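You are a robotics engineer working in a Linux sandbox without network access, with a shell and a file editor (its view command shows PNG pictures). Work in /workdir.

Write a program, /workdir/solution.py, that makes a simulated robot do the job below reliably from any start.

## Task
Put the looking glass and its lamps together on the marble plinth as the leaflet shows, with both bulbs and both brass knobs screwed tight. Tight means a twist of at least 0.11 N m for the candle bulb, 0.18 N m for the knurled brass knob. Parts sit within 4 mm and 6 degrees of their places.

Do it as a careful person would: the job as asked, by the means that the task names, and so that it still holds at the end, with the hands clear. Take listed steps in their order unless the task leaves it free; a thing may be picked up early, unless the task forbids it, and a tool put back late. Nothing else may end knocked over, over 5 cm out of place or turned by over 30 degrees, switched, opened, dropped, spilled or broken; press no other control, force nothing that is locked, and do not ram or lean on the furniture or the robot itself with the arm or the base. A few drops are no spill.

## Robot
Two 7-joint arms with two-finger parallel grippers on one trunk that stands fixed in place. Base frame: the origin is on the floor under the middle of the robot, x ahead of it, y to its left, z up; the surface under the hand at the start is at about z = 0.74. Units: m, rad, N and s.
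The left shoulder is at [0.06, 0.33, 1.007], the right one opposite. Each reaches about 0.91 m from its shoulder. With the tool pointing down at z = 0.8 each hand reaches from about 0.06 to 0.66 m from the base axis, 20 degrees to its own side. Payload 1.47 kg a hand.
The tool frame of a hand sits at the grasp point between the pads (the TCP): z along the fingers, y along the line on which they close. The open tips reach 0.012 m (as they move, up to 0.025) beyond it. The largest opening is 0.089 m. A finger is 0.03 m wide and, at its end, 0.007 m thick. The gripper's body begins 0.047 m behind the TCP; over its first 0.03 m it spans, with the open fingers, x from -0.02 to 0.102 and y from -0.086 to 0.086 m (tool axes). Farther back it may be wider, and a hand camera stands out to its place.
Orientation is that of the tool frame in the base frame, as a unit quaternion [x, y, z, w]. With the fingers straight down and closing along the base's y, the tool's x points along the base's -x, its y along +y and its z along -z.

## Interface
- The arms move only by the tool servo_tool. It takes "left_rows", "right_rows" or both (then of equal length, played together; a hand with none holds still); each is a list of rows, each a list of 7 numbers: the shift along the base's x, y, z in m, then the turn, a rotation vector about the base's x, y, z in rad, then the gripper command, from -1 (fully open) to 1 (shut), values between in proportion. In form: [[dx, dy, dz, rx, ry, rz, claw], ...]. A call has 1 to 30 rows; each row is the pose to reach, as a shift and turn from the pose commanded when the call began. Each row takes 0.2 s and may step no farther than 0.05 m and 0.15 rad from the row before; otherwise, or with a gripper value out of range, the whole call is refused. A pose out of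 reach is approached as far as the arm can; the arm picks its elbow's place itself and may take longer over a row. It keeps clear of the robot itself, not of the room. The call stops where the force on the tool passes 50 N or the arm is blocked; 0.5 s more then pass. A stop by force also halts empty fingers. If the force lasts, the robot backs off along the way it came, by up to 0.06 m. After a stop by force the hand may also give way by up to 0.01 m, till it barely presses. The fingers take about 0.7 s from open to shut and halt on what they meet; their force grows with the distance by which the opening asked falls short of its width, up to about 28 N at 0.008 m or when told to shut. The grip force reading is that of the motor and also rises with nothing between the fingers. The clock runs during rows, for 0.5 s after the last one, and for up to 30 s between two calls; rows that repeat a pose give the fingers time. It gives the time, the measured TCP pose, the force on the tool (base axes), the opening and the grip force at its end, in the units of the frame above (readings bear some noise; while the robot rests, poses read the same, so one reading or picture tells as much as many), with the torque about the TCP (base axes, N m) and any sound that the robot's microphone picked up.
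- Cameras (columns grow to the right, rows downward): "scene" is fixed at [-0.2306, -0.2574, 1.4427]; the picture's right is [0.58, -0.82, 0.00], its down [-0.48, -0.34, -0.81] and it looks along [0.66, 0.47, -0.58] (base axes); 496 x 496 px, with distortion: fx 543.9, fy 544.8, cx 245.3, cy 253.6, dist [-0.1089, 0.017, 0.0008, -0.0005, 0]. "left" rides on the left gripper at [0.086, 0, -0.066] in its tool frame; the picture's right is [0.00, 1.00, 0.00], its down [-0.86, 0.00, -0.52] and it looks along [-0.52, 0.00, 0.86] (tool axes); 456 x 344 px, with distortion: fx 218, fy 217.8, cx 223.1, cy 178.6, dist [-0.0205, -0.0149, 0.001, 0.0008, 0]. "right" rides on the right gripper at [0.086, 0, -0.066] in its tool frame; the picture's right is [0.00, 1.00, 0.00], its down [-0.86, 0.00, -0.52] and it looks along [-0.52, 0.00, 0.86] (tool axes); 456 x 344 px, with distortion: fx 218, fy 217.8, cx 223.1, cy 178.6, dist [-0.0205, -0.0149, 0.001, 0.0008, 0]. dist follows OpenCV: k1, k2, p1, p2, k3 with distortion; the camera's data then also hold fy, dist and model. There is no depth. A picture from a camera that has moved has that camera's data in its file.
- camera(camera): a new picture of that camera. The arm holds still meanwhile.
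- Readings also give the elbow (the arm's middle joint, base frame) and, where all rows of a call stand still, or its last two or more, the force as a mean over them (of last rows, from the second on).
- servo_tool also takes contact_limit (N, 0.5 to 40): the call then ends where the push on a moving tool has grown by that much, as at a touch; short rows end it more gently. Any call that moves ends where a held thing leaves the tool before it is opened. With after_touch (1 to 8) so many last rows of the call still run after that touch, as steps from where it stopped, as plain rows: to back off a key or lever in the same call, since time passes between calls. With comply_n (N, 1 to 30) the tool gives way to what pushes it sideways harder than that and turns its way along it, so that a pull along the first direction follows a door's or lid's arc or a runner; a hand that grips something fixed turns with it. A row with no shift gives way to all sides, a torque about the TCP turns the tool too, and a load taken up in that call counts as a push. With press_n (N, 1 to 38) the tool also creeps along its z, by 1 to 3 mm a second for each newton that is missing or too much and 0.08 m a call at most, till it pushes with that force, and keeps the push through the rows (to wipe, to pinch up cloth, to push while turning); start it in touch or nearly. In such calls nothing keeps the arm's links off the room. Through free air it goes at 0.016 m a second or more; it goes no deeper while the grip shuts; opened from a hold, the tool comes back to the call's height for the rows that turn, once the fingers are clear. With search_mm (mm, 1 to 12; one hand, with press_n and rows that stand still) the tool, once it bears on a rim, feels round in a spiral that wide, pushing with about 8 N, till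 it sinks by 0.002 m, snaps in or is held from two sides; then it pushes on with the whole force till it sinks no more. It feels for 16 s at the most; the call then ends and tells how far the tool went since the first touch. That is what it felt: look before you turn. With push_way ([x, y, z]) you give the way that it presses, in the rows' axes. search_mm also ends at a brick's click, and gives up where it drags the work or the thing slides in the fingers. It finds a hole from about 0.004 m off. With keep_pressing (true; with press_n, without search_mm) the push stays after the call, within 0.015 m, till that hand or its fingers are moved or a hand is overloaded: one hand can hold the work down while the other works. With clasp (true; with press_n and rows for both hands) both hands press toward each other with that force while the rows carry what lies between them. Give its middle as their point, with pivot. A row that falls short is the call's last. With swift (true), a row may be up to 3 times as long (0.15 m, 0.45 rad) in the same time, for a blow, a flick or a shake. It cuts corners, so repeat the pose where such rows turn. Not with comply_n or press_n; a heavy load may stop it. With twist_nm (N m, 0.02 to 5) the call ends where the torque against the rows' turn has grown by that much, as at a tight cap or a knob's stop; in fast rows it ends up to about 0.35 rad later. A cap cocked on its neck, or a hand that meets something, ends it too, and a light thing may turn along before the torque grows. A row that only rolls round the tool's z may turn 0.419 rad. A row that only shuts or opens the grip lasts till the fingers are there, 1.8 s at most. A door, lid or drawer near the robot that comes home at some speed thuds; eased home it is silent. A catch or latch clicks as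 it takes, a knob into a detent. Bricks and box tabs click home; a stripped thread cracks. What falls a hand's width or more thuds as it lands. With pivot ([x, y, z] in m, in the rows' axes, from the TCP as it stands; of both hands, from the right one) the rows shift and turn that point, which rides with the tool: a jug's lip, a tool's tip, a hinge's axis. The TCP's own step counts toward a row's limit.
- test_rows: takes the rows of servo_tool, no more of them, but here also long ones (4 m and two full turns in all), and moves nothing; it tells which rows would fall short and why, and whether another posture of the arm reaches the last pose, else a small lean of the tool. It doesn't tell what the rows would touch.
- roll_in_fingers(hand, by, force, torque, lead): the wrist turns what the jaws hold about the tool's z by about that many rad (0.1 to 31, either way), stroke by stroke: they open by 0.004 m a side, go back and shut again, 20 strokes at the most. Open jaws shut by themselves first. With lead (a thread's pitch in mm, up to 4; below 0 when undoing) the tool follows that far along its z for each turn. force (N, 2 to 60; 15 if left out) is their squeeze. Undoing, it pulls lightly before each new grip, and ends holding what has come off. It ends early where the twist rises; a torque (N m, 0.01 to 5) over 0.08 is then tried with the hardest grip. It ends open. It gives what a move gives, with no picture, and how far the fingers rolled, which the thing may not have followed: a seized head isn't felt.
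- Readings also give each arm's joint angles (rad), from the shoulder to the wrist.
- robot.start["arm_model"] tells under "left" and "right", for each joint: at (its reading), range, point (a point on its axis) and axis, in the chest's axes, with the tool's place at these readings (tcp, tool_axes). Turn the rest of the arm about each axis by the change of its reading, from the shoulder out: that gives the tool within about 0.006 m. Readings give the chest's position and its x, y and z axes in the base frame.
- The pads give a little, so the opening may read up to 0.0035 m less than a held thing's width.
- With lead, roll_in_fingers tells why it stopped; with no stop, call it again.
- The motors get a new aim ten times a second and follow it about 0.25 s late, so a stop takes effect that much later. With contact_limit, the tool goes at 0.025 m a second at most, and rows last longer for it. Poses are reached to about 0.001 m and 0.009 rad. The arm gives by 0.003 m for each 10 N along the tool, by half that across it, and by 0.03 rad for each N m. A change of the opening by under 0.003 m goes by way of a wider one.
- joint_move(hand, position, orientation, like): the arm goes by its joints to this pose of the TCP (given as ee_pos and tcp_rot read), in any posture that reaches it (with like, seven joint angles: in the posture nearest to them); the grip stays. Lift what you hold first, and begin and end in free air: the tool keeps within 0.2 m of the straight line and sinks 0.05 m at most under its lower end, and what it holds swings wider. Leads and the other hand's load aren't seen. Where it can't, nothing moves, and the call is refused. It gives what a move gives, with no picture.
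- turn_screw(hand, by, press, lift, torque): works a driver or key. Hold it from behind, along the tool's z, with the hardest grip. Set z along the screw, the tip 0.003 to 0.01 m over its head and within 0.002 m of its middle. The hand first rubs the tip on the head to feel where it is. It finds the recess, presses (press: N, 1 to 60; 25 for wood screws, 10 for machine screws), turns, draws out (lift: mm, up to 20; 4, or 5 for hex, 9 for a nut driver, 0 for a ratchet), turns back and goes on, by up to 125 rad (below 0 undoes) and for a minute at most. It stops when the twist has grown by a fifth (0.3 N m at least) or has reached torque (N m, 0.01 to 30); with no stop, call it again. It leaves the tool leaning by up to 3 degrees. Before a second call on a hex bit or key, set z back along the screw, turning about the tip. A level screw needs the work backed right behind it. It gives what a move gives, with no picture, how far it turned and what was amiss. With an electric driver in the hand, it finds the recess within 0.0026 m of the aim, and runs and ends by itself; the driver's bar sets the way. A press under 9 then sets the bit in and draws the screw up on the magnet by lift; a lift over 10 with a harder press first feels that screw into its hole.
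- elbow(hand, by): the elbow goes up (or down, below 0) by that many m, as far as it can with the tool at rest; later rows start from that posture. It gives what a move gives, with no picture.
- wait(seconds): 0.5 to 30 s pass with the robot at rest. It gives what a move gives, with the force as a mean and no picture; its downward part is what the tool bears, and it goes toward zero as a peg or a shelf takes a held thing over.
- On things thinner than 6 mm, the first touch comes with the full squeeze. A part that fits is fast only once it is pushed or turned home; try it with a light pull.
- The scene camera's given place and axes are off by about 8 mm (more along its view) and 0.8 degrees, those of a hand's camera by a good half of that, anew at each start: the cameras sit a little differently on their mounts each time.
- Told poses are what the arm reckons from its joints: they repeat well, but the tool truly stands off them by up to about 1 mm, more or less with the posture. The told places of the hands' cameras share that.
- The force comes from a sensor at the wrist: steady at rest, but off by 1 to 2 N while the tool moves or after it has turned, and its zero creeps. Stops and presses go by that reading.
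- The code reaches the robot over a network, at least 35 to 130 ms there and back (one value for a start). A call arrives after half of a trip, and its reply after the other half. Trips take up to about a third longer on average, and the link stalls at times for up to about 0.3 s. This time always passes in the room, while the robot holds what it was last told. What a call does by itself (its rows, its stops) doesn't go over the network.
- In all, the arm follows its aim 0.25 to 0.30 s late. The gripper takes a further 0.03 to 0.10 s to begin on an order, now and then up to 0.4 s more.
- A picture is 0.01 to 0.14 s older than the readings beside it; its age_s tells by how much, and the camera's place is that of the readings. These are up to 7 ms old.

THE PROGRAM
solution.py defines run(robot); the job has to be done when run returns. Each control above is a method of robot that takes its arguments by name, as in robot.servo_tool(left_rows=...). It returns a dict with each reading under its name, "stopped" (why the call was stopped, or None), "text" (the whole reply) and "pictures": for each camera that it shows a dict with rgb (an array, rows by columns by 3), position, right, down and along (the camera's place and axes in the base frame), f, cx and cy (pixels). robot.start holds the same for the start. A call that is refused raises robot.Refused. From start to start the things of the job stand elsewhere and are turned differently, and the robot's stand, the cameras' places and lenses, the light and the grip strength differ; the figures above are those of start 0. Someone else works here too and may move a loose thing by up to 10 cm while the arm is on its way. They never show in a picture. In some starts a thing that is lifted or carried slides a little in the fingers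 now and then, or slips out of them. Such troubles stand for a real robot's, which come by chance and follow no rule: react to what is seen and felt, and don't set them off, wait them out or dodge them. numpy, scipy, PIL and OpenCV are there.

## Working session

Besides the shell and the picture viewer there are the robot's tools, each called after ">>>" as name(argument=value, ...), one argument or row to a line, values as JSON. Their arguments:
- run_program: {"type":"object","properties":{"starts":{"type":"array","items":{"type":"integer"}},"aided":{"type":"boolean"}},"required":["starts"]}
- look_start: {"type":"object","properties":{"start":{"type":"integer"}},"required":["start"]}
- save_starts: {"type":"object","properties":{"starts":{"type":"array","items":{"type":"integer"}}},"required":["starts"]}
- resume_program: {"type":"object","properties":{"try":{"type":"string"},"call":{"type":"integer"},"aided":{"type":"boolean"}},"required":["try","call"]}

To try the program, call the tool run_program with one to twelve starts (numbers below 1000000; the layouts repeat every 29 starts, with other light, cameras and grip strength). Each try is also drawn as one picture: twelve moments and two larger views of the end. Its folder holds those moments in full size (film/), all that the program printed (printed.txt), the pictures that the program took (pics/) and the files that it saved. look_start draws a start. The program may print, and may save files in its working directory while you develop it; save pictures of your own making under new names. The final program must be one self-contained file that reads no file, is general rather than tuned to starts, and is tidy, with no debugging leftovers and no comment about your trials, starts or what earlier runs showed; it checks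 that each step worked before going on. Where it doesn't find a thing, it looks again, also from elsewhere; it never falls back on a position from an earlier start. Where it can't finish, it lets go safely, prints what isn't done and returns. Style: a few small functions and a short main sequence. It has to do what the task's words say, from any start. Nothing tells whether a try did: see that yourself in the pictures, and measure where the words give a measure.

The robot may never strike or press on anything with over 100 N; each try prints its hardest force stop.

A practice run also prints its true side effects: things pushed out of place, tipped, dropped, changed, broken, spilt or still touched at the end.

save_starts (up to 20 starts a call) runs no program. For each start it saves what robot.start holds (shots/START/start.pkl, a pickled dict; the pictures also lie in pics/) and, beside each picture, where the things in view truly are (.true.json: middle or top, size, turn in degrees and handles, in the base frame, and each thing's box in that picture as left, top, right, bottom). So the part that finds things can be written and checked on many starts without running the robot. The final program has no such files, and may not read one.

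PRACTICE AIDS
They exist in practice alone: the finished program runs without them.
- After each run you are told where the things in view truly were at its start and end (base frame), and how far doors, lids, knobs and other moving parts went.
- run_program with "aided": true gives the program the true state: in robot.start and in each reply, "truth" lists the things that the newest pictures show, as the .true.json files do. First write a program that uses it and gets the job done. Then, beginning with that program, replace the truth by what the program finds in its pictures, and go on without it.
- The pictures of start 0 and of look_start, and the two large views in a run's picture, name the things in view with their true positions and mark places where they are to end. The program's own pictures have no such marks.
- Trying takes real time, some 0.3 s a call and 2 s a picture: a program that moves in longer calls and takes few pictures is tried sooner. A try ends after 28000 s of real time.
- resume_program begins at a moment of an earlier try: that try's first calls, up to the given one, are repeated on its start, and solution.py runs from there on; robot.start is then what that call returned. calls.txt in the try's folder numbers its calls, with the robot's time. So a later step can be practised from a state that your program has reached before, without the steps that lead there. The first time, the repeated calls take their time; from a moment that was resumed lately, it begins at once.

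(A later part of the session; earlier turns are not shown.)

```bash
cd /workdir; cat src/c_find.py src/d_arm.py
```

```text
# ---------------------------------------------------------------- finding

CELL, LEVELS = 0.006, np.arange(0.008, 0.27, 0.008)


@dataclass(eq=False)
class Part:
    kind: Kind
    pose: np.ndarray
    score: float = 1

    @property
    def place(self):
        return apply(self.pose, self.kind.middle)[:2]

    @property
    def cloud(self):
        return apply(self.pose, self.kind.cloud)


def floor_under(steps, points):
    """The height under points of the table and the steps on it: the felt and the marble, as (side faces, rise)."""
    return TABLE + sum(rise * np.clip(0.5 - 100 * distance(faces, points), 0, 1) for faces, rise in steps)


def over_floor(steps, points):
    return (points[:, 2] - floor_under(steps, points)).min()


def votes(views, steps, low, high):
    """A grid of cells over the table between two corners, and the colour that each view shows at each."""
    grid = np.stack(np.meshgrid(*[np.arange(a, b, CELL) for a, b in zip(low, high)], LEVELS, indexing="ij"), -1)
    grid[..., 2] += floor_under(steps, grid[:, :, :1])
    return grid, np.array([v.colours_at(v.project(grid.reshape(-1, 3))).reshape(grid.shape[:3]) for v in views])


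def share(seen, colour):
    """From 0 to 1 for each cell: how well the views agree that it has this colour."""
    return np.clip((seen & colour > 0).sum(0) / np.maximum((seen > 0).sum(0), 2.4) * 2.5 - 1.1, 0, 1)


def find_felt(grid, seen):
    """The side faces of the felt board."""
    green = ndimage.binary_closing(ndimage.binary_opening(share(seen, GREEN)[..., 0] > 0.5), iterations=5)
    patches = ndimage.label(green)[0]
    cells = grid[patches == np.bincount(patches[green]).argmax(), 0, :2]
    middle, (depth, width), yaw = cv2.minAreaRect(np.float32(cells))
    return faces_of(apply(shift(*middle) @ turn(z=yaw), box(500 * depth + 14, 500 * width + 14, 9000)))


def rests(kind, yaws):
    """The ways in which a thing may stand or lie, its middle over the origin."""
    ways = [turn(z=yaw) for yaw in ([0] if kind in ROUND else yaws)]
    if kind.waist:
        ways += [turn(z=yaw) @ turn(y=90) for yaw in yaws]
    if kind is KNOB:
        ways.append(DOWN)
    return [shift(*-apply(way, kind.middle)[:2], -apply(way, kind.points)[:, 2].min(initial=0)) @ way for way in ways]


def blobs(grid, seen, kind, vacant=1):
    """Yields, best first, the places and yaws at which a patch of the thing's colour has its footprint."""
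    best, yaws = np.zeros((2, *grid.shape[:2]))
    own = ndimage.white_tophat(share(seen, kind.colours[0]), (14, 14, 1)) * vacant
    for yaw in range(0, 180, 9):
        for rest in rests(kind, [yaw]):
            body = apply(rest, kind.pieces[0])
            levels = abs(LEVELS - body[:, 2].mean()) < 0.005 + np.ptp(body[:, 2]) / 4
            inside = np.zeros((71, 71))
            for piece in kind.pieces[:kind.colours.count(kind.colours[0])]:
                cv2.fillConvexPoly(inside, cv2.convexHull((apply(rest, piece)[:, :2] / CELL + 35.5).astype(np.int32)), 1)
            around = cv2.dilate(inside, np.ones((7, 7))) - cv2.dilate(inside, np.ones((3, 3)))
            match = cv2.filter2D(own[..., levels].mean(2), -1, (inside / inside.sum() - around / around.sum()).T)
            yaws[match > best] = yaw
            best = np.maximum(best, match)
    while best.max() > 0.2:
        at = np.unravel_index(best.argmax(), best.shape)
        yield grid[at][0, :2], yaws[at]
        best[norm(grid[..., 0, :2] - grid[at][0, :2], axis=2) < 0.035] = 0


def settle(views, steps, kind, pose):
    """Fits a part both freely and flat on the floor; flat wins unless it looks clearly less like the views."""
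    def rated(pose):
        return Part(kind, pose, likeness(views, kind, pose) / (1 + (over_floor(steps, apply(pose, kind.points)) / 0.012) ** 2))
    free = rated(fit(views, kind, pose, FREE, (6, 4, 3, 2)))
    middle, up = apply(free.pose, kind.middle), abs(free.pose[2, :3]).argmax()
    if up != 2 and kind in ROUND:
        return free
    flat = twist([0, 0, 0, *Rotation.align_vectors([0, 0, free.pose[2, up]], free.pose[:3, up])[0].as_rotvec()]) @ free.pose
    floor = min((TABLE, FELT, MARBLE), key=lambda z: abs(floor_under(steps, middle) - z))
    flat = shift(*(middle - apply(flat, kind.middle))[:2], floor - apply(flat, kind.points)[:, 2].min()) @ flat
    flat = rated(fit(views, kind, flat, [(up + 1) % 3, (up + 2) % 3, up + 3], (5, 3, 2, 2)))
    return flat if flat.score > 0.8 * free.score else free


def best_part(views, steps, kind, place, yaw, guesses=()):
    """The likeliest way in which a thing may stand or lie near a place."""
    yaws = yaw + (np.array([-9, 0, 9]) if kind is PANE else np.arange(0, 360, {KNOB: 60, BULB: 90, POST: 180}.get(kind, 360)))
    point = np.array([[*place, MARBLE]])
    views = sorted(views, key=lambda v: norm(v.pose[:3, 3] - point) + (v.colours_at(v.project(point))[0] == 0))[:6]
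    poses = [fit(views, kind, shift(*place, floor_under(steps, point[0])) @ rest, [0, 1, 2, 5], (10, 7, 5)) for rest in rests(kind, yaws)]
    return max((settle(views, steps, kind, pose) for pose in [*guesses, *poses]), key=lambda p: p.score + 0.05 * (lean(p.pose) < 1))


def find_parts(views, steps, grid, seen, kinds, expected, fixed):
    """The parts of these kinds that the views show on a grid, likeliest first and each clear of all others."""
    parts, found = [settle(views, steps, part.kind, part.pose) for part in expected], []
    taken = KDTree(np.vstack([part.cloud[part.cloud[:, 2] > (MARBLE + 0.002) * (part.kind is PLINTH), :2] for part in fixed]))
    vacant = taken.query(grid[:, :, :1, :2], distance_upper_bound=CELL)[0] > CELL
    for kind in kinds:
        seeds = itertools.islice(blobs(grid, seen, STAND if kind is PANE else kind, vacant), 8)
        parts += [best_part(views, steps, kind, *seed) for seed in seeds]
    for part in sorted(parts, key=lambda p: -p.score * (2 if p.kind is POST else 1)):
        if part.score > 0.3 and all(p.kind.distance(apply(inv(p.pose) @ part.pose, part.kind.middle)) > 0.006 for p in fixed + found):
            found.append(part)
    return found


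def face_groove(views, part):
    """Turns an upright post's frame so that its groove, the darkest of four notches in its top, is toward -y."""
    def brightness(pose):
        notch = apply(pose, box(2, (-8.5, -7), (174, 174)))
        return sum(cv2.remap(v.image, np.float32([v.project(notch)]), None, cv2.INTER_LINEAR).mean() for v in views)
    if part.kind is POST and lean(part.pose) < 12:
        part.pose = min((part.pose @ turn(z=yaw) for yaw in range(0, 360, 90)), key=brightness)


# ---------------------------------------------------------------- arms

FULL_OPENING, TRAVEL_HEIGHT, WRIST = 0.0889, 1.05, np.array([0, 0, -0.25])


class Arm:
    """One arm with its gripper and camera. `aim` is the pose last commanded, `load` the part held, in the tool frame."""

    def __init__(self, robot, side):
        self.robot, self.side, self.reply = robot, side, robot.start
        model, chest = robot.start["arm_model"][side], np.array(robot.start["chest axes"])
        self.zero, self.limits = np.array(model["at"]), np.array(model["range"]) + [0.06, -0.06]
        self.axes, self.pivots = model["axis"] @ chest, model["point"] @ chest + robot.start["chest position"]
        self.axes /= norm(self.axes, axis=1)[:, None]
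        self.shoulder, self.outward = self.pivots[0], np.sign(self.pivots[0, 1])
        self.home = self.aim = self.pose
        self.lane = -0.22, 0.55     # how far toward its own side the wrist may go, near the trunk
        self.mount = shift(0.0863, 0, -0.066) @ turn(y=-31.13) @ turn(z=90)
        self.claw, self.load, self.white = -1.0, None, None

    @property
    def pose(self):
        return twist([*self.reply[self.side + "_ee_pos"], *Rotation.from_quat(self.reply[self.side + "_tcp_rot"]).as_rotvec()])

    @property
    def opening(self):
        return self.reply[self.side + "_gripper_width"]

    @property
    def joints(self):
        return np.array(self.reply[self.side + "_joint angles"])

    def forward(self, joints):
        """The tool's pose and the joints' axes and pivots at these angles."""
        link, axes, pivots = shift(), [], []
        for axis, pivot, angle in zip(self.axes, self.pivots, joints - self.zero):
            axes.append(link[:3, :3] @ axis)
            pivots.append(apply(link, pivot))
            link = link @ twist([*pivot, *axis * angle]) @ shift(*-pivot)
        return link @ self.home, np.array(axes), np.array(pivots)

    def inverse(self, pose, joints, locked):
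        """Joint angles for a pose, from a guess and with one joint locked; None if the arm would be fully stretched."""
        for _ in range(30):
            tool, axes, pivots = self.forward(joints)
            miss = gap(tool, pose) * [1, 1, 1, 0.3, 0.3, 0.3]
            if norm(miss) < 3e-4:
                span = norm(pivots[3] - pivots[0]) + norm(pivots[5] - pivots[3])
                return joints if 0.17 < norm(pivots[5] - pivots[0]) < span - 0.008 and abs(joints[6]) < 2.97 else None
            rates = np.c_[np.cross(axes, tool[:3, 3] - pivots), 0.3 * axes]
            rates[locked] = 0
            step = rates @ np.linalg.solve(rates.T @ rates + 1e-4 * np.eye(6), miss)
            joints = joints + step / max(1, abs(step[:6]).max() / 0.4)
            joints = np.r_[np.clip(joints[:6], *self.limits[:6].T), (joints[6] + np.pi) % (2 * np.pi) - np.pi]

    def posture(self, pose):
        """Joint angles for a pose, or None. The elbow is up, and swung inward to keep it off what hangs on the wall."""
        wrist = apply(pose, WRIST) - self.shoulder
        guess = np.array([-np.radians(heading(wrist)), 0, 0, 1.9, 0, 1.2, 0])
        guess[6] = gap(self.forward(guess)[0], pose)[5]
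        joints = self.inverse(pose, guess, 2) if norm(wrist) < 0.73 else None
        if joints is None or self.side == "right":
            return joints
        swing = max(joints[0], 0) if joints[1] > 0 else np.clip(2 * joints[1], np.clip(joints[0] - 0.8, -0.9, 0), 0)
        tucked = self.inverse(pose, np.r_[swing, joints[1], joints[0] - swing, joints[3:]], 0)
        return joints if joints[1] > 0.3 and (tucked is None or abs(tucked[2]) > 1.2) else tucked

    def call(self, control, **arguments):
        """Runs a control and gives why it stopped, if it did."""
        try:
            self.reply = getattr(self.robot, control)(**arguments)
        except self.robot.Refused as refusal:
            raise Trouble(f"{control} was refused: {refusal}") from None
        if self.load and self.opening < self.load.kind.width / 2:
            lost, self.load, self.aim = self.load, None, self.pose
            raise Trouble(f"the {lost.kind.name} slipped out of the fingers")
        return self.reply["stopped"]

    def glide(self, *poses, step=0.025, touch=None):
        """Moves straight through poses; with `touch`, only until the push grows by that many N. Tells if it did."""
        way = [self.aim]
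        for pose in poses:
            start, whole = way[-1], gap(way[-1], pose)
            count = int(np.ceil(max(norm(whole[:3]), norm(whole[3:]) / 4) / step - 1e-3))
            way += [moved(start, whole * (i + 1) / count) for i in range(count)]
        for first in range(0, len(way) - 1, 30):
            rows = [[*gap(self.aim, pose).tolist(), self.claw] for pose in way[first + 1:first + 31]]
            stopped = self.call("servo_tool", **{self.side + "_rows": rows}, **{"contact_limit": touch} if touch else {})
            if not stopped:
                self.aim = way[first + len(rows)]
            elif "row's line" in stopped:
                start, end = way[first + int(re.search(r"row (\d+)", stopped)[1]) - 1:][:2]
                row = gap(start, end)
                along = gap(start, self.pose)[:3] @ row[:3] / (row[:3] @ row[:3] + 1e-12)
                self.aim = moved(start, np.r_[row[:3] * along, row[3:] * np.clip(along, 0, 1)])
                return True
            else:
                self.aim = self.pose
                raise Trouble(stopped)
        return False

    def jump(self, pose, joints):
        """Goes to a pose by the joints."""
        stopped = self.call("joint_move", hand=self.side, position=pose[:3, 3].tolist(), like=joints.tolist(),
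                            orientation=Rotation.from_matrix(pose[:3, :3]).as_quat().tolist())
        self.aim = self.pose if stopped else pose
        if stopped:
            raise Trouble(stopped)

    def within_reach(self, pose, most):
        """This pose, drawn toward the middle of the arm's range as far as need be; unchanged if `most` is too little."""
        out = (apply(pose, WRIST) - self.shoulder) * [1, 1, 0]
        drawn = (shift(*out * pull) @ pose for pull in np.arange(0, most, 0.015) * np.sign(0.45 - norm(out)) / norm(out))
        return next((p for p in drawn if self.posture(p) is not None), pose)

    def climb(self, pose, height):
        """Poses from this one up to a height."""
        way = [pose]
        while way[-1][2, 3] < height - 0.001:
            way.append(self.within_reach(shift(z=min(0.05, height - way[-1][2, 3])) @ way[-1], 0.05))
        return way

    def reaches(self, pose, obstacles):
        """Whether the hand can come straight down to a pose, its wrist clear of the other arm, the wall and obstacles."""
        x, y, _ = apply(pose, WRIST)
        in_lane = self.lane[0] < min(y * self.outward, pose[1, 3] * self.outward)
        joints = self.posture(pose) if in_lane and x > 0.19 and y * self.outward < self.lane[1] + np.clip(x - 0.42, 0, 0.08) else None
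        if joints is None:
            return False
        forearm = np.linspace(*self.forward(joints)[2][[5, 3]], 9)
        if forearm[0, 2] < TABLE + 0.09 or obstacles.query(forearm)[0].min() < 0.075:
            return False
        way = self.climb(shift(z=0.06) @ pose, 1.11) + [pose @ shift(z=-0.04)]
        return all(self.posture(p) is not None for p in way)

    def travel(self, pose, height=TRAVEL_HEIGHT):
        """Goes up to a height, across, and down to a pose."""
        self.glide(*self.climb(self.aim, height))
        *way, top = self.climb(pose, height)
        joints = self.posture(top)
        if joints is None:
            raise Trouble("a pose is out of reach")
        via = self.climb(self.forward((joints + self.joints) / 2)[0], height - 0.015)
        if len(via) > 1 and self.posture(via[-1]) is not None:
            self.jump(via[-1], self.posture(via[-1]))
        self.jump(top, joints)
        self.glide(*way[::-1])

    def park(self):
        rest = shift(0.52, 0.5 * self.outward, TRAVEL_HEIGHT + 0.03) @ DOWN
        if norm(gap(self.aim, rest)) > 0.01:
            self.travel(rest)

    def grip(self, opening):
        before, self.claw = self.claw, max(1 - 2 * opening / FULL_OPENING, -1.0)
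        if self.claw != before:
            self.call("servo_tool", **{self.side + "_rows": [[0.0] * 6 + [self.claw]]})

    def look(self):
        self.call("wait", seconds=0.5)
        return View(self, self.robot.camera(camera=self.side)["pictures"][self.side])

    def bring(self, *poses, **how):
        """Glides so that the part held goes through these poses."""
        return self.glide(*[pose @ inv(self.load.pose) for pose in poses], **how)

    def let_go(self):
        kind, self.load = self.load.kind, None
        self.grip(kind.width + 0.005)
        self.grip(kind.gape)
```

```bash
cd /workdir; cat src/e_bench.py src/f_task.py
```

```text
# ---------------------------------------------------------------- the bench

# Where the hands look from, as (x, y, tilt); the first view of each sets its camera's white.
OUTLOOKS = {"left": [(0.42, 0.1, 15), (0.6, 0.14, 25), (0.6, 0.32, 25), (0.6, 0.5, 25), (0.44, 0.47, 15), (0.42, 0.3, 15)],
            "right": [(0.42, 0.03, 15), (0.42, -0.15, 15), (0.42, -0.33, 15), (0.6, -0.32, 25), (0.6, -0.16, 25), (0.6, 0, 25)]}
TABLE_CORNERS = (0.15, -0.5), (0.9, 0.7)


class Bench:
    """What is known of the table: the parts still loose, those fitted, the felt, and other things as `clutter`."""

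    def __init__(self, robot):
        self.arms = self.fitter, self.helper = Arm(robot, "left"), Arm(robot, "right")
        self.wanted = [BULB, BULB, SHADE, SHADE, POST, POST, PANE, RAIL, KNOB, KNOB]
        self.loose, self.fitted, self.steps, self.shunned = [], [], [], []
        self.plinth = self.felt = self.clutter = None
        self.surveys = 0

    def use(self, arm):
        """Parks the other arm."""
        self.arms[arm is self.fitter].park()
        return arm

    def views_of_table(self, arm):
        """Views from the outlooks, which shift a little from one survey to the next."""
        self.use(arm).grip(FULL_OPENING)
        aside, views = 0.03 * np.sin(2 * self.surveys), []
        for x, y, tilt in OUTLOOKS[arm.side]:
            arm.travel(shift(x + aside, y + aside, 1.06) @ turn(z=500 * aside) @ turn(y=-tilt) @ DOWN)
            views.append(arm.look())
        return views

    def views_around(self, arm, place, height=TRAVEL_HEIGHT, out=0.0):
        """Views of a place from four sides."""
        yaws = heading(place - arm.shoulder[:2]) + np.array([-135, -45, 45, 135])
        views = []
        for yaw in yaws[::-1] if arm.joints[6] > 0 else yaws:
            pose = shift(*place, height) @ turn(z=yaw) @ shift(out) @ DOWN
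            pose[:2, 3] = max(pose[0, 3], 0.2), np.clip(pose[1, 3] * arm.outward, *arm.lane) * arm.outward
            pose = self.use(arm).within_reach(pose, 0.3)
            if arm.posture(pose) is not None:
                arm.travel(pose, height if views else TRAVEL_HEIGHT)
                arm.grip(FULL_OPENING)
                views.append(arm.look())
        return views

    def close_views(self, arm, place, out):
        """Views around a place from as low as the things near it allow."""
        things = [(part.cloud, 0.2) for part in self.fitted + self.loose] + [(self.clutter, 0.12)]
        top = max(points[norm(points[:, :2] - place, axis=1) < out + radius, 2].max(initial=0.865) for points, radius in things)
        return self.views_around(arm, place, min(top + 0.035, TRAVEL_HEIGHT), out)

    def find_plinth(self):
        """Finds the plinth by its two brass discs, and gives the views that show it."""
        for self.surveys in range(3):
            views, mount = self.views_of_table(self.fitter), self.fitter.mount
            for place, yaw in itertools.islice(blobs(*votes(views, self.steps, *TABLE_CORNERS), SOCKETS), 2):
                around = self.views_around(self.fitter, place)
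                pose = fit(around, PLINTH, shift(*place, MARBLE) @ turn(z=(yaw + 90) % 180 - 90), SLIDE, (16, 12, 12, 10))
                self.plinth = calibrate(views + around, pose)
                if likeness(around, PLINTH, self.plinth) > 0.55:
                    return views + around
                self.fitter.mount = mount
        raise Trouble("the plinth was not found")

    def explore(self):
        """Finds the plinth and the parts, and calibrates both cameras on the plinth."""
        left = self.find_plinth()
        aside, *ends = apply(self.plinth, np.array([[-0.03, -0.12, 0], [0, -0.1, 0], [0, 0.1, 0]]))[:, :2]
        right = self.views_of_table(self.helper) + self.views_around(self.helper, aside)
        calibrate(right, self.plinth)
        self.fitted = [Part(PLINTH, self.plinth)]
        self.steps = [(faces_of(apply(self.plinth, box(38, 163, 9000))), MARBLE - FELT)]
        self.fitter.lane = -0.22, self.plinth[1, 3] + 0.39
        self.survey(left + right)
        close = [view for end in ends for view in self.close_views(self.fitter, end, 0)]
        self.plinth = calibrate(left + close, self.plinth)

    def survey(self, views=None):
        """Looks over the whole table."""
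        self.surveys += 1
        views = views or self.views_of_table(self.helper) + self.views_of_table(self.fitter)
        grid, seen = votes(views, self.steps, *TABLE_CORNERS)
        if self.felt is None:
            self.felt = find_felt(grid, seen)
            self.steps.append((self.felt, FELT - TABLE))
            filled = np.cumprod(share(seen, WHITE | CREAM | PINK | TAN | BRASS | WOOD) > 0.9, axis=2)
            filled = ndimage.binary_opening(filled, np.ones((3, 3, 1)))[::2, ::2]
            self.clutter = grid[::2, ::2][filled & ~ndimage.binary_erosion(filled, border_value=1)]
        self.notice(views, grid, seen, self.loose)

    def scan(self, place):
        """Looks closely around a place."""
        arm = min(self.arms, key=lambda a: norm(place - a.shoulder[:2]) - 0.1 * (a is self.fitter))
        views = self.close_views(arm, place, 0.05)
        if len(views) > 1:
            expected = [part for part in self.loose if norm(part.place - place) < 0.12]
            self.notice(views, *votes(views, self.steps, place - 0.22, place + 0.22), expected, place)
        return views

    def lacks(self, kind):
        return sum(part.kind is kind for part in self.loose) < self.wanted.count(kind)

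    def notice(self, views, grid, seen, expected, place=None):
        """Replaces the parts expected by those that the views show, near a place if one is given."""
        self.loose, kinds = [part for part in self.loose if part not in expected], dict.fromkeys(self.wanted)
        for sought, guesses in (kinds, expected), (filter(self.lacks, kinds), []):
            found = find_parts(views, self.steps, grid, seen, sought, guesses, self.fitted + self.loose)
            found = sorted(self.loose + [p for p in found if place is None or norm(p.place - place) < 0.16], key=lambda p: -p.score)
            self.loose = [p for kind in kinds for p in [p for p in found if p.kind is kind][:self.wanted.count(kind)]]
        known = np.vstack([part.cloud for part in self.fitted + self.loose if part.kind is not PANE])
        self.clutter = self.clutter[KDTree(known[:, :2]).query(self.clutter[:, :2])[0] > 0.02]

    def locate(self, kind, near):
        """A loose part of this kind, near a place if possible, with fresh views of it."""
        nooks = self.plinth[:2, 3] + np.mgrid[-0.17:0.2:0.28, -0.55:0.5:0.2].reshape(2, -1).T
        for search in [self.survey] * 2 + [partial(self.scan, nook) for nook in nooks] + [self.survey]:
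            if self.lacks(kind):
                search()
            for part in sorted((p for p in self.loose if p.kind is kind), key=lambda p: norm(p.place - near))[:1]:
                views = self.scan(part.place)
                for found in self.loose:
                    if found.kind is kind and norm(found.place - part.place) < 0.025:
                        return found, views
        raise Trouble(f"no {kind.name} was found")

    def free_spots(self, footprints):
        """Places on the felt with room around them and away from the plinth, each with a cost."""
        places = np.mgrid[0.25:0.8:0.01, -0.2:0.7:0.01, FELT:1].reshape(3, -1).T
        from_plinth = norm(np.maximum(abs(apply(inv(self.plinth), places)) - [0, 0.15, 1], 0), axis=1)
        reach = norm((places - self.fitter.shoulder)[:, :2], axis=1)
        places = places[(distance(self.felt, places) < -0.042) & (from_plinth > 0.135) & (0.28 < reach) & (reach < 0.66)]
        room = footprints.query(places[:, :2])[0]
        while room.max(initial=0) > 0.04:
            spot = places[room.argmax()]
            yield 3 * np.exp((0.04 - room.max()) / 0.02), spot
            room[norm(places - spot, axis=1) < 0.045] = 0

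    def carry(self, arm, pose):
        """Takes the part held over everything else to a pose."""
        hang = norm(arm.load.cloud, axis=1).max() if arm.load.kind is not RAIL else 0
        arm.travel(pose @ inv(arm.load.pose), max(TRAVEL_HEIGHT, *[p.cloud[:, 2].max() + 0.03 + hang for p in self.fitted + self.loose]))


# ---------------------------------------------------------------- planning

SLACK = 0.006   # the least by which the fingers open wider than a part


class Room:
    """The room that is left by some parts, the clutter and the arms' pedestals."""

    def __init__(self, bench, parts):
        pedestals = [arm.shoulder + lathe(*[(z, 75) for z in range(-260, 100, 25)]) for arm in bench.arms]
        self.solids, self.clutter = np.vstack(pedestals + [part.cloud for part in parts]), bench.clutter
        self.obstacles = KDTree(np.r_[self.solids, self.clutter])
        self.footprints = KDTree(self.obstacles.data[:, :2])
        self.shunned, self.reached = bench.shunned, {}

    def reaches(self, tool, arm):
        key = arm.side, (tool.round(5) + 0).tobytes()
        if key not in self.reached:
            self.reached[key] = arm.reaches(tool, self.obstacles)
        return self.reached[key]

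    def has_place(self, kind, pose):
        return self.footprints.query(apply(pose, kind.cloud[::9])[:, :2])[0].min() > 0.02

    def crowding(self, tool, opening):
        """A cost that grows as a hand at this pose comes near the solids, the clutter or a pose tried before."""
        def clearance(points):
            local = apply(inv(tool), points)
            return hand(opening).distance(local[(abs(local - [0.02, 0, -0.13]) < [0.14, 0.14, 0.21]).all(1)]).min(initial=0.06)
        tried = sum(np.exp(-norm((tool - pose) * [3, 3, 3, 30]) ** 2) for pose in self.shunned)
        return 10 * np.exp(-clearance(self.solids) / 0.006) + 3 * np.exp(-clearance(self.clutter) / 0.02) + 3 * tried


def grasps(steps, part):
    """Yields ways to take a part, as (cost, its pose, the tool's pose). Only those that cost nothing do for fitting it."""
    kind, offsets = part.kind, (0, -0.03, 0.03, -0.06, 0.06)

    def tool_at(pads):
        tool = pads @ DOWN @ shift(z=-0.012)
        lowest = apply(tool, hand(kind.width).points)[:, 2].min()
        return shift(z=max(0, floor_under(steps, pads[:3, 3]) + 0.002 - lowest)) @ tool

    for pose in [part.pose] + [part.pose @ shift(z=2 * kind.middle[2]) @ DOWN] * (kind in (SHADE, RAIL)):
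        if lean(pose) < (40 if kind is RAIL else 12):
            for yaw, tilt, along in itertools.product(range(0, 360, 90 if kind is POST else kind.symmetry), (0, -25, 25),
                                                      offsets if kind is RAIL else [0]):
                turned = (shift(*pose[:3, 3]) if kind in ROUND else pose) @ turn(z=yaw)
                tool = tool_at(turned @ shift(along, 0, kind.hold - 0.012) @ turn(y=tilt))
                yield abs(tilt) / 25 + 15 * abs(along), pose if kind is POST else turned, tool
        elif kind.waist:
            yaws, slope = (range(0, 360, 30), 180) if lean(pose) > 160 else ([heading(pose[:, 2])], lean(pose))
            for yaw, tilt, side, along in itertools.product(yaws, range(-30, 31, 15), (0, 180), offsets if kind is POST else [0]):
                waist = shift(*apply(pose, np.array([0, 0, kind.waist + along]))) @ turn(z=yaw)
                tool = tool_at(waist @ turn(y=tilt) @ turn(z=side))
                yield 0.1 + 15 * abs(along), waist @ turn(y=slope) @ shift(z=-kind.waist - along), tool


def set_downs(kind, pose, offset, spots):
    """Yields (cost, pose) for setting a part down: upright, or nearer to it where the hand cannot lean so far."""
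    body = np.vstack(hand(kind.gape).pieces[2:])
    for tilt in [] if kind is PANE else [0] if lean(pose) < 40 else [0, 72, 92] if kind is KNOB else [0, 90]:
        rest = shift(z=-apply(turn(y=tilt), kind.points)[:, 2].min()) @ turn(y=tilt)
        rest = shift(*-apply(rest, kind.middle)[:2]) @ rest
        if apply(rest @ offset, body)[:, 2].min() > 0.008:
            slant = lean(rest @ offset @ DOWN)
            for way, (cost, spot) in itertools.product([turn(z=yaw) @ rest for yaw in range(0, 360, 15)], spots):
                yield cost + tilt / 18 + (slant / 60) ** 2, shift(*spot) @ way


def options(bench, room, part, goal):
    """Yields moves for a part: their cost without the crowding at their end, grasp, last tool pose, target, and if final."""
    kind, spots = part.kind, list(bench.free_spots(room.footprints))
    for effort, pose, grasp in grasps(bench.steps, part):
        offset, pick = inv(pose) @ grasp, effort + room.crowding(grasp, kind.width + SLACK)
        for cost, target in set_downs(kind, pose, offset, spots):
            yield pick + 4 + cost, grasp, target @ offset, target, False
        for yaw in range(0, 360, kind.symmetry) if effort == 0 and goal is not None else []:
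            tool = goal @ turn(z=yaw) @ offset
            yield pick - 0.1 * tool[0, 0], grasp, tool, goal @ turn(z=yaw), True


def plan(bench, room, part, goal):
    """The least cramped move, to the goal or else to a free spot: arm, grasp, the part's new pose, and if it is the goal."""
    best, limit = None, 40
    for cost, grasp, tool, target, final in sorted(options(bench, room, part, goal), key=lambda move: move[0]):
        for arm in bench.arms[:1] if final else bench.arms:
            if cost < limit - 0.2 and room.reaches(grasp, arm) and (final or room.has_place(part.kind, target)):
                total = cost + room.crowding(tool, part.kind.gape)
                if total < limit and room.reaches(tool, arm):
                    best, limit = (arm, grasp, target, final), total
    if best is None:
        raise Trouble(f"there is no way to take the {part.kind.name}")
    return best


def pick_cost(bench, room, part):
    """How hard it is to get at a part."""
    ways = [(effort + room.crowding(tool, part.kind.gape), tool) for effort, _, tool in grasps(bench.steps, part)]
    return next((cost for cost, tool in sorted(ways, key=lambda way: way[0]) if any(room.reaches(tool, arm) for arm in bench.arms)), 99)


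# ---------------------------------------------------------------- handling

def approach(bench, room, arm, part, grasp, views):
    """Lowers the open hand round a part, looking on the way. Gives the part's pose, or None if it lies otherwise."""
    kind = part.kind
    bench.use(arm).glide(*arm.climb(arm.aim, TRAVEL_HEIGHT))
    arm.grip(kind.gape if room.crowding(grasp, kind.gape) < 6 else kind.width + SLACK)
    arm.travel(shift(z=0.06) @ grasp)
    for last in (False, True):
        views.append(arm.look())
        part.pose = best_part(views, bench.steps, kind, part.place, heading(part.pose[:, 0]), [part.pose]).pose
        if likeness(views[-1:], kind, part.pose) < 0.2:
            raise Trouble(f"the {kind.name} is not where it was seen")
        face_groove(views, part)
        ways = [(norm(gap(grasp, tool) * [25, 25, 25, 1, 1, 1]), pose, tool) for _, pose, tool in grasps(bench.steps, part)]
        change, pose, grasp = min(ways, key=lambda way: way[0], default=(1, None, None))
        if change > 0.3:
            return None
        if not last:
            arm.glide(shift(z=0.055) @ grasp)
        if arm.glide(grasp, step=0.005, touch=6) and norm(gap(arm.pose, grasp)[:3]) > 0.004:
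            raise Trouble(f"the hand met something on its way to the {kind.name}")
    return pose


def take(bench, part, views, goal):
    """Takes a part; gives the arm, where the part is to go, and whether that is the goal."""
    room = Room(bench, [other for other in bench.fitted + bench.loose if other is not part])
    face_groove(views, part)
    for _ in range(3):
        arm, grasp, target, final = plan(bench, room, part, goal)
        bench.shunned.append(grasp)
        pose = approach(bench, room, arm, part, grasp, views)
        if pose is not None:
            held, gape = inv(arm.pose) @ pose, arm.opening
            arm.grip(0)
            if abs(arm.opening - part.kind.width) > 0.004:
                arm.grip(gape)
                raise Trouble(f"the fingers missed the {part.kind.name}")
            arm.load, part.pose = Part(part.kind, held), pose
            bench.loose.remove(part)
            bench.shunned.pop()
            return arm, target, final
    raise Trouble(f"it is not clear how the {part.kind.name} lies")


def lower(arm, pose, start, end=-0.004, touch=3):
    """Lowers the part held to a height over a pose, and slowly on to another, until it bears; gives the height reached."""
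    if not arm.bring(shift(z=start) @ pose, step=0.004, touch=touch + 2):
        arm.bring(shift(z=end) @ pose, step=0.001 if start - end < 0.045 else 0.0025, touch=touch)
    return (arm.pose @ arm.load.pose)[2, 3] - pose[2, 3]


def set_down(bench, arm, pose):
    bench.carry(arm, shift(z=0.04) @ pose)
    lower(arm, pose, 0.008, -0.01, touch=2.5)
    bench.shunned.append(arm.aim)
    bench.loose.append(Part(arm.load.kind, arm.pose @ arm.load.pose))
    arm.let_go()
    arm.glide(arm.aim @ shift(z=-0.04), step=0.01)


def put_back(bench, arm, pose):
    """Sets the part held down where it was taken or, failing that, right below the hand."""
    with suppress(Trouble):
        set_down(bench, arm, pose)
    if arm.load:
        arm.glide(shift(z=TABLE - arm.aim[2, 3]) @ arm.aim, step=0.003, touch=4)
        arm.let_go()


# ---------------------------------------------------------------- fitting

# For each kind, the heights over its place at which it enters and under which it is in, and how often to feel for it.
ENTRY = {BULB: (0.022, 0.011, 17), SHADE: (0.020, 0.003, 17), POST: (0.030, 0.004, 3),
         PANE: (0.160, 0.030, 17), RAIL: (0.032, 0.012, 17), KNOB: (0.016, 0.0085, 17)}
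NUDGES = [shift()] + [turn(z=a) @ shift(r) @ turn(z=-a) for r, angles in (
    (0.0016, (0, 180, 60, 240, 120, 300)), (0.0032, range(0, 360, 36))) for a in angles]
# Thread pitch in mm, the turn from start to seat in rad, and the torque asked for in N m.
THREADS = {BULB: (2.8, 18.5, 0.16), KNOB: (1.0, 41, 0.25)}


def tip_in(arm, goal):
    """Brings a post's foot into its mortise by one corner first, then straightens it; gives the height reached."""
    def leaning(along, height, angle):
        return goal @ turn(z=45) @ shift(along, 0, MARBLE - goal[2, 3] + height) @ turn(y=angle) @ turn(z=-45)
    arm.bring(leaning(-0.003, (arm.aim @ arm.load.pose)[2, 3] - MARBLE, 8), step=0.008)
    lower(arm, leaning(-0.003, 0, 8), 0.008, touch=2)
    height = (arm.aim @ arm.load.pose)[2, 3] - MARBLE
    arm.bring(leaning(0.004, height, 8), step=0.001)
    arm.bring(*[leaning(0.004, height - 0.003 * k / 8, 8 - k) for k in range(1, 9)])
    arm.bring(leaning(0, height - 0.003, 0))
    return lower(arm, goal, MARBLE - goal[2, 3] + height - 0.003, touch=6)


def insert(bench, arm, goal):
    """Lowers the part held into its place, feeling round for it where it bears too high."""
    kind = arm.load.kind
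    start, seated, tries = ENTRY[kind]
    bench.carry(arm, shift(z=max(start, 0.07) + 0.025) @ goal)
    for nudge in NUDGES[:tries]:
        height = tip_in(arm, goal @ nudge) if kind is POST else lower(arm, goal @ nudge, start)
        if height < seated:
            return
        arm.bring(shift(z=height + (0.03 if kind is POST else 0.007)) @ goal @ nudge, step=0.004)
        start = height + 0.005
    raise Trouble(f"the {kind.name} does not go into its place")


def screw_in(arm):
    """Turns the part held until it is tight and lets it go; tells whether it got tight at the end of its thread."""
    kind, arm.load, turned, stopped = arm.load.kind, None, 0, None
    pitch, angle, torque = THREADS[kind]
    while not stopped and turned < 1.3 * angle:
        stopped = arm.call("roll_in_fingers", hand=arm.side, by=28, force=15, torque=torque, lead=pitch)
        arm.aim, arm.claw = arm.pose, 1 - 2 * arm.opening / FULL_OPENING
        rolled = re.search(r"fingers rolled: (\S+)", arm.reply["text"])
        turned += max(float(rolled[1]) if rolled else 0, 1)
    arm.grip(kind.gape)
    return "torque asked for" in (stopped or "") and turned > 0.7 * angle


def confirm(arm, kind, goal):
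    """Lifts the open hand off a part, and looks whether that is in its place."""
    views = [arm.look()]
    arm.glide(shift(z=0.05) @ arm.aim, step=0.01)
    views.append(arm.look())
    pose = fit(views, kind, goal, [0, 1, 2])
    if likeness(views, kind, pose) < 0.15 or norm(gap(goal, pose)[:3]) > 0.01:
        raise Trouble(f"the {kind.name} is not in its place")


def fit_part(bench, arm, goal):
    """Puts the part held in its place for good."""
    kind = arm.load.kind
    insert(bench, arm, goal)
    tight = screw_in(arm) if kind in THREADS else arm.let_go()
    confirm(arm, kind, goal)
    if kind in THREADS and not tight:
        bench.faults.append(f"a {kind.name} did not get tight")
    bench.fitted.append(Part(kind, goal))
    bench.wanted.remove(kind)


def move(bench, kind, goal, near):
    """Fits a part of this kind at the goal; with no goal, sets the one near a place down on a free spot."""
    bench.shunned = []
    for _ in range(12):
        arm, (part, views) = None, bench.locate(kind, near)
        try:
            arm, target, final = take(bench, part, views, goal)
            (fit_part if final else set_down)(bench, arm, target)
            if final or goal is None:
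                return
            near = target[:2, 3]
        except Trouble as trouble:
            print(f"Trying again: {trouble}.")
            if arm and arm.load:
                put_back(bench, arm, part.pose)
            if arm and bench.lacks(kind):
                bench.scan(arm.pose[:2, 3])
    raise Trouble(f"the {kind.name} could not be fitted")


def clear_the_way(bench, coming):
    """Moves off those parts that the hand could hardly get at once the coming one is fitted."""
    bare, built = Room(bench, bench.fitted[:1]), Room(bench, bench.fitted + [coming])
    for part in list(bench.loose):
        if part.kind not in (coming.kind, PANE) and pick_cost(bench, built, part) > pick_cost(bench, bare, part) + 1.5:
            move(bench, part.kind, None, part.place)


def square_frame(bench):
    """Squeezes the rail at its place, since tightening a knob twists the frame."""
    arm, rail = bench.fitter, next(part for part in bench.fitted if part.kind is RAIL)
    grasp = rail.pose @ shift(z=RAIL.hold) @ DOWN
    arm.travel(shift(z=0.04) @ grasp)
    arm.glide(grasp, step=0.004, touch=5)
    for opening in 0, RAIL.width + SLACK, RAIL.gape:
        arm.grip(opening)
    confirm(arm, RAIL, rail.pose)


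# Each part in the leaflet's order, with its place along the plinth and the height of its foot over the marble.
STEPS = [(BULB, -0.134, 0.013), (BULB, 0.134, 0.013), (SHADE, -0.134, 0.003), (SHADE, 0.134, 0.003),
         (POST, -0.074, -0.022), (POST, 0.074, -0.022), (PANE, 0, 0), (RAIL, 0, 0.152),
         (KNOB, -0.074, 0.168), (KNOB, 0.074, 0.168)]


def run(robot):
    bench = Bench(robot)
    try:
        for arm in bench.arms:
            arm.travel(shift(np.clip(arm.aim[0, 3], 0.42, 0.5), np.clip(arm.aim[1, 3], -0.5, 0.5), 1.08) @ DOWN)
        bench.explore()
        for kind, along, height in STEPS:
            goal = bench.plinth @ shift(0, along, height) @ turn(z=90 - 90 * np.sign(along))
            clear_the_way(bench, Part(kind, goal))
            move(bench, kind, goal, goal[:2, 3])
            if kind is KNOB:
                square_frame(bench)
    except Trouble as trouble:
        bench.faults += [str(trouble)] + [f"a {kind.name} is not fitted" for kind in bench.wanted]
    for arm in bench.arms:
        with suppress(Trouble):
            arm.park()
    print(f"Not done: {'; '.join(bench.faults)}." if bench.faults else "The looking glass and its lamps are put together.")
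```

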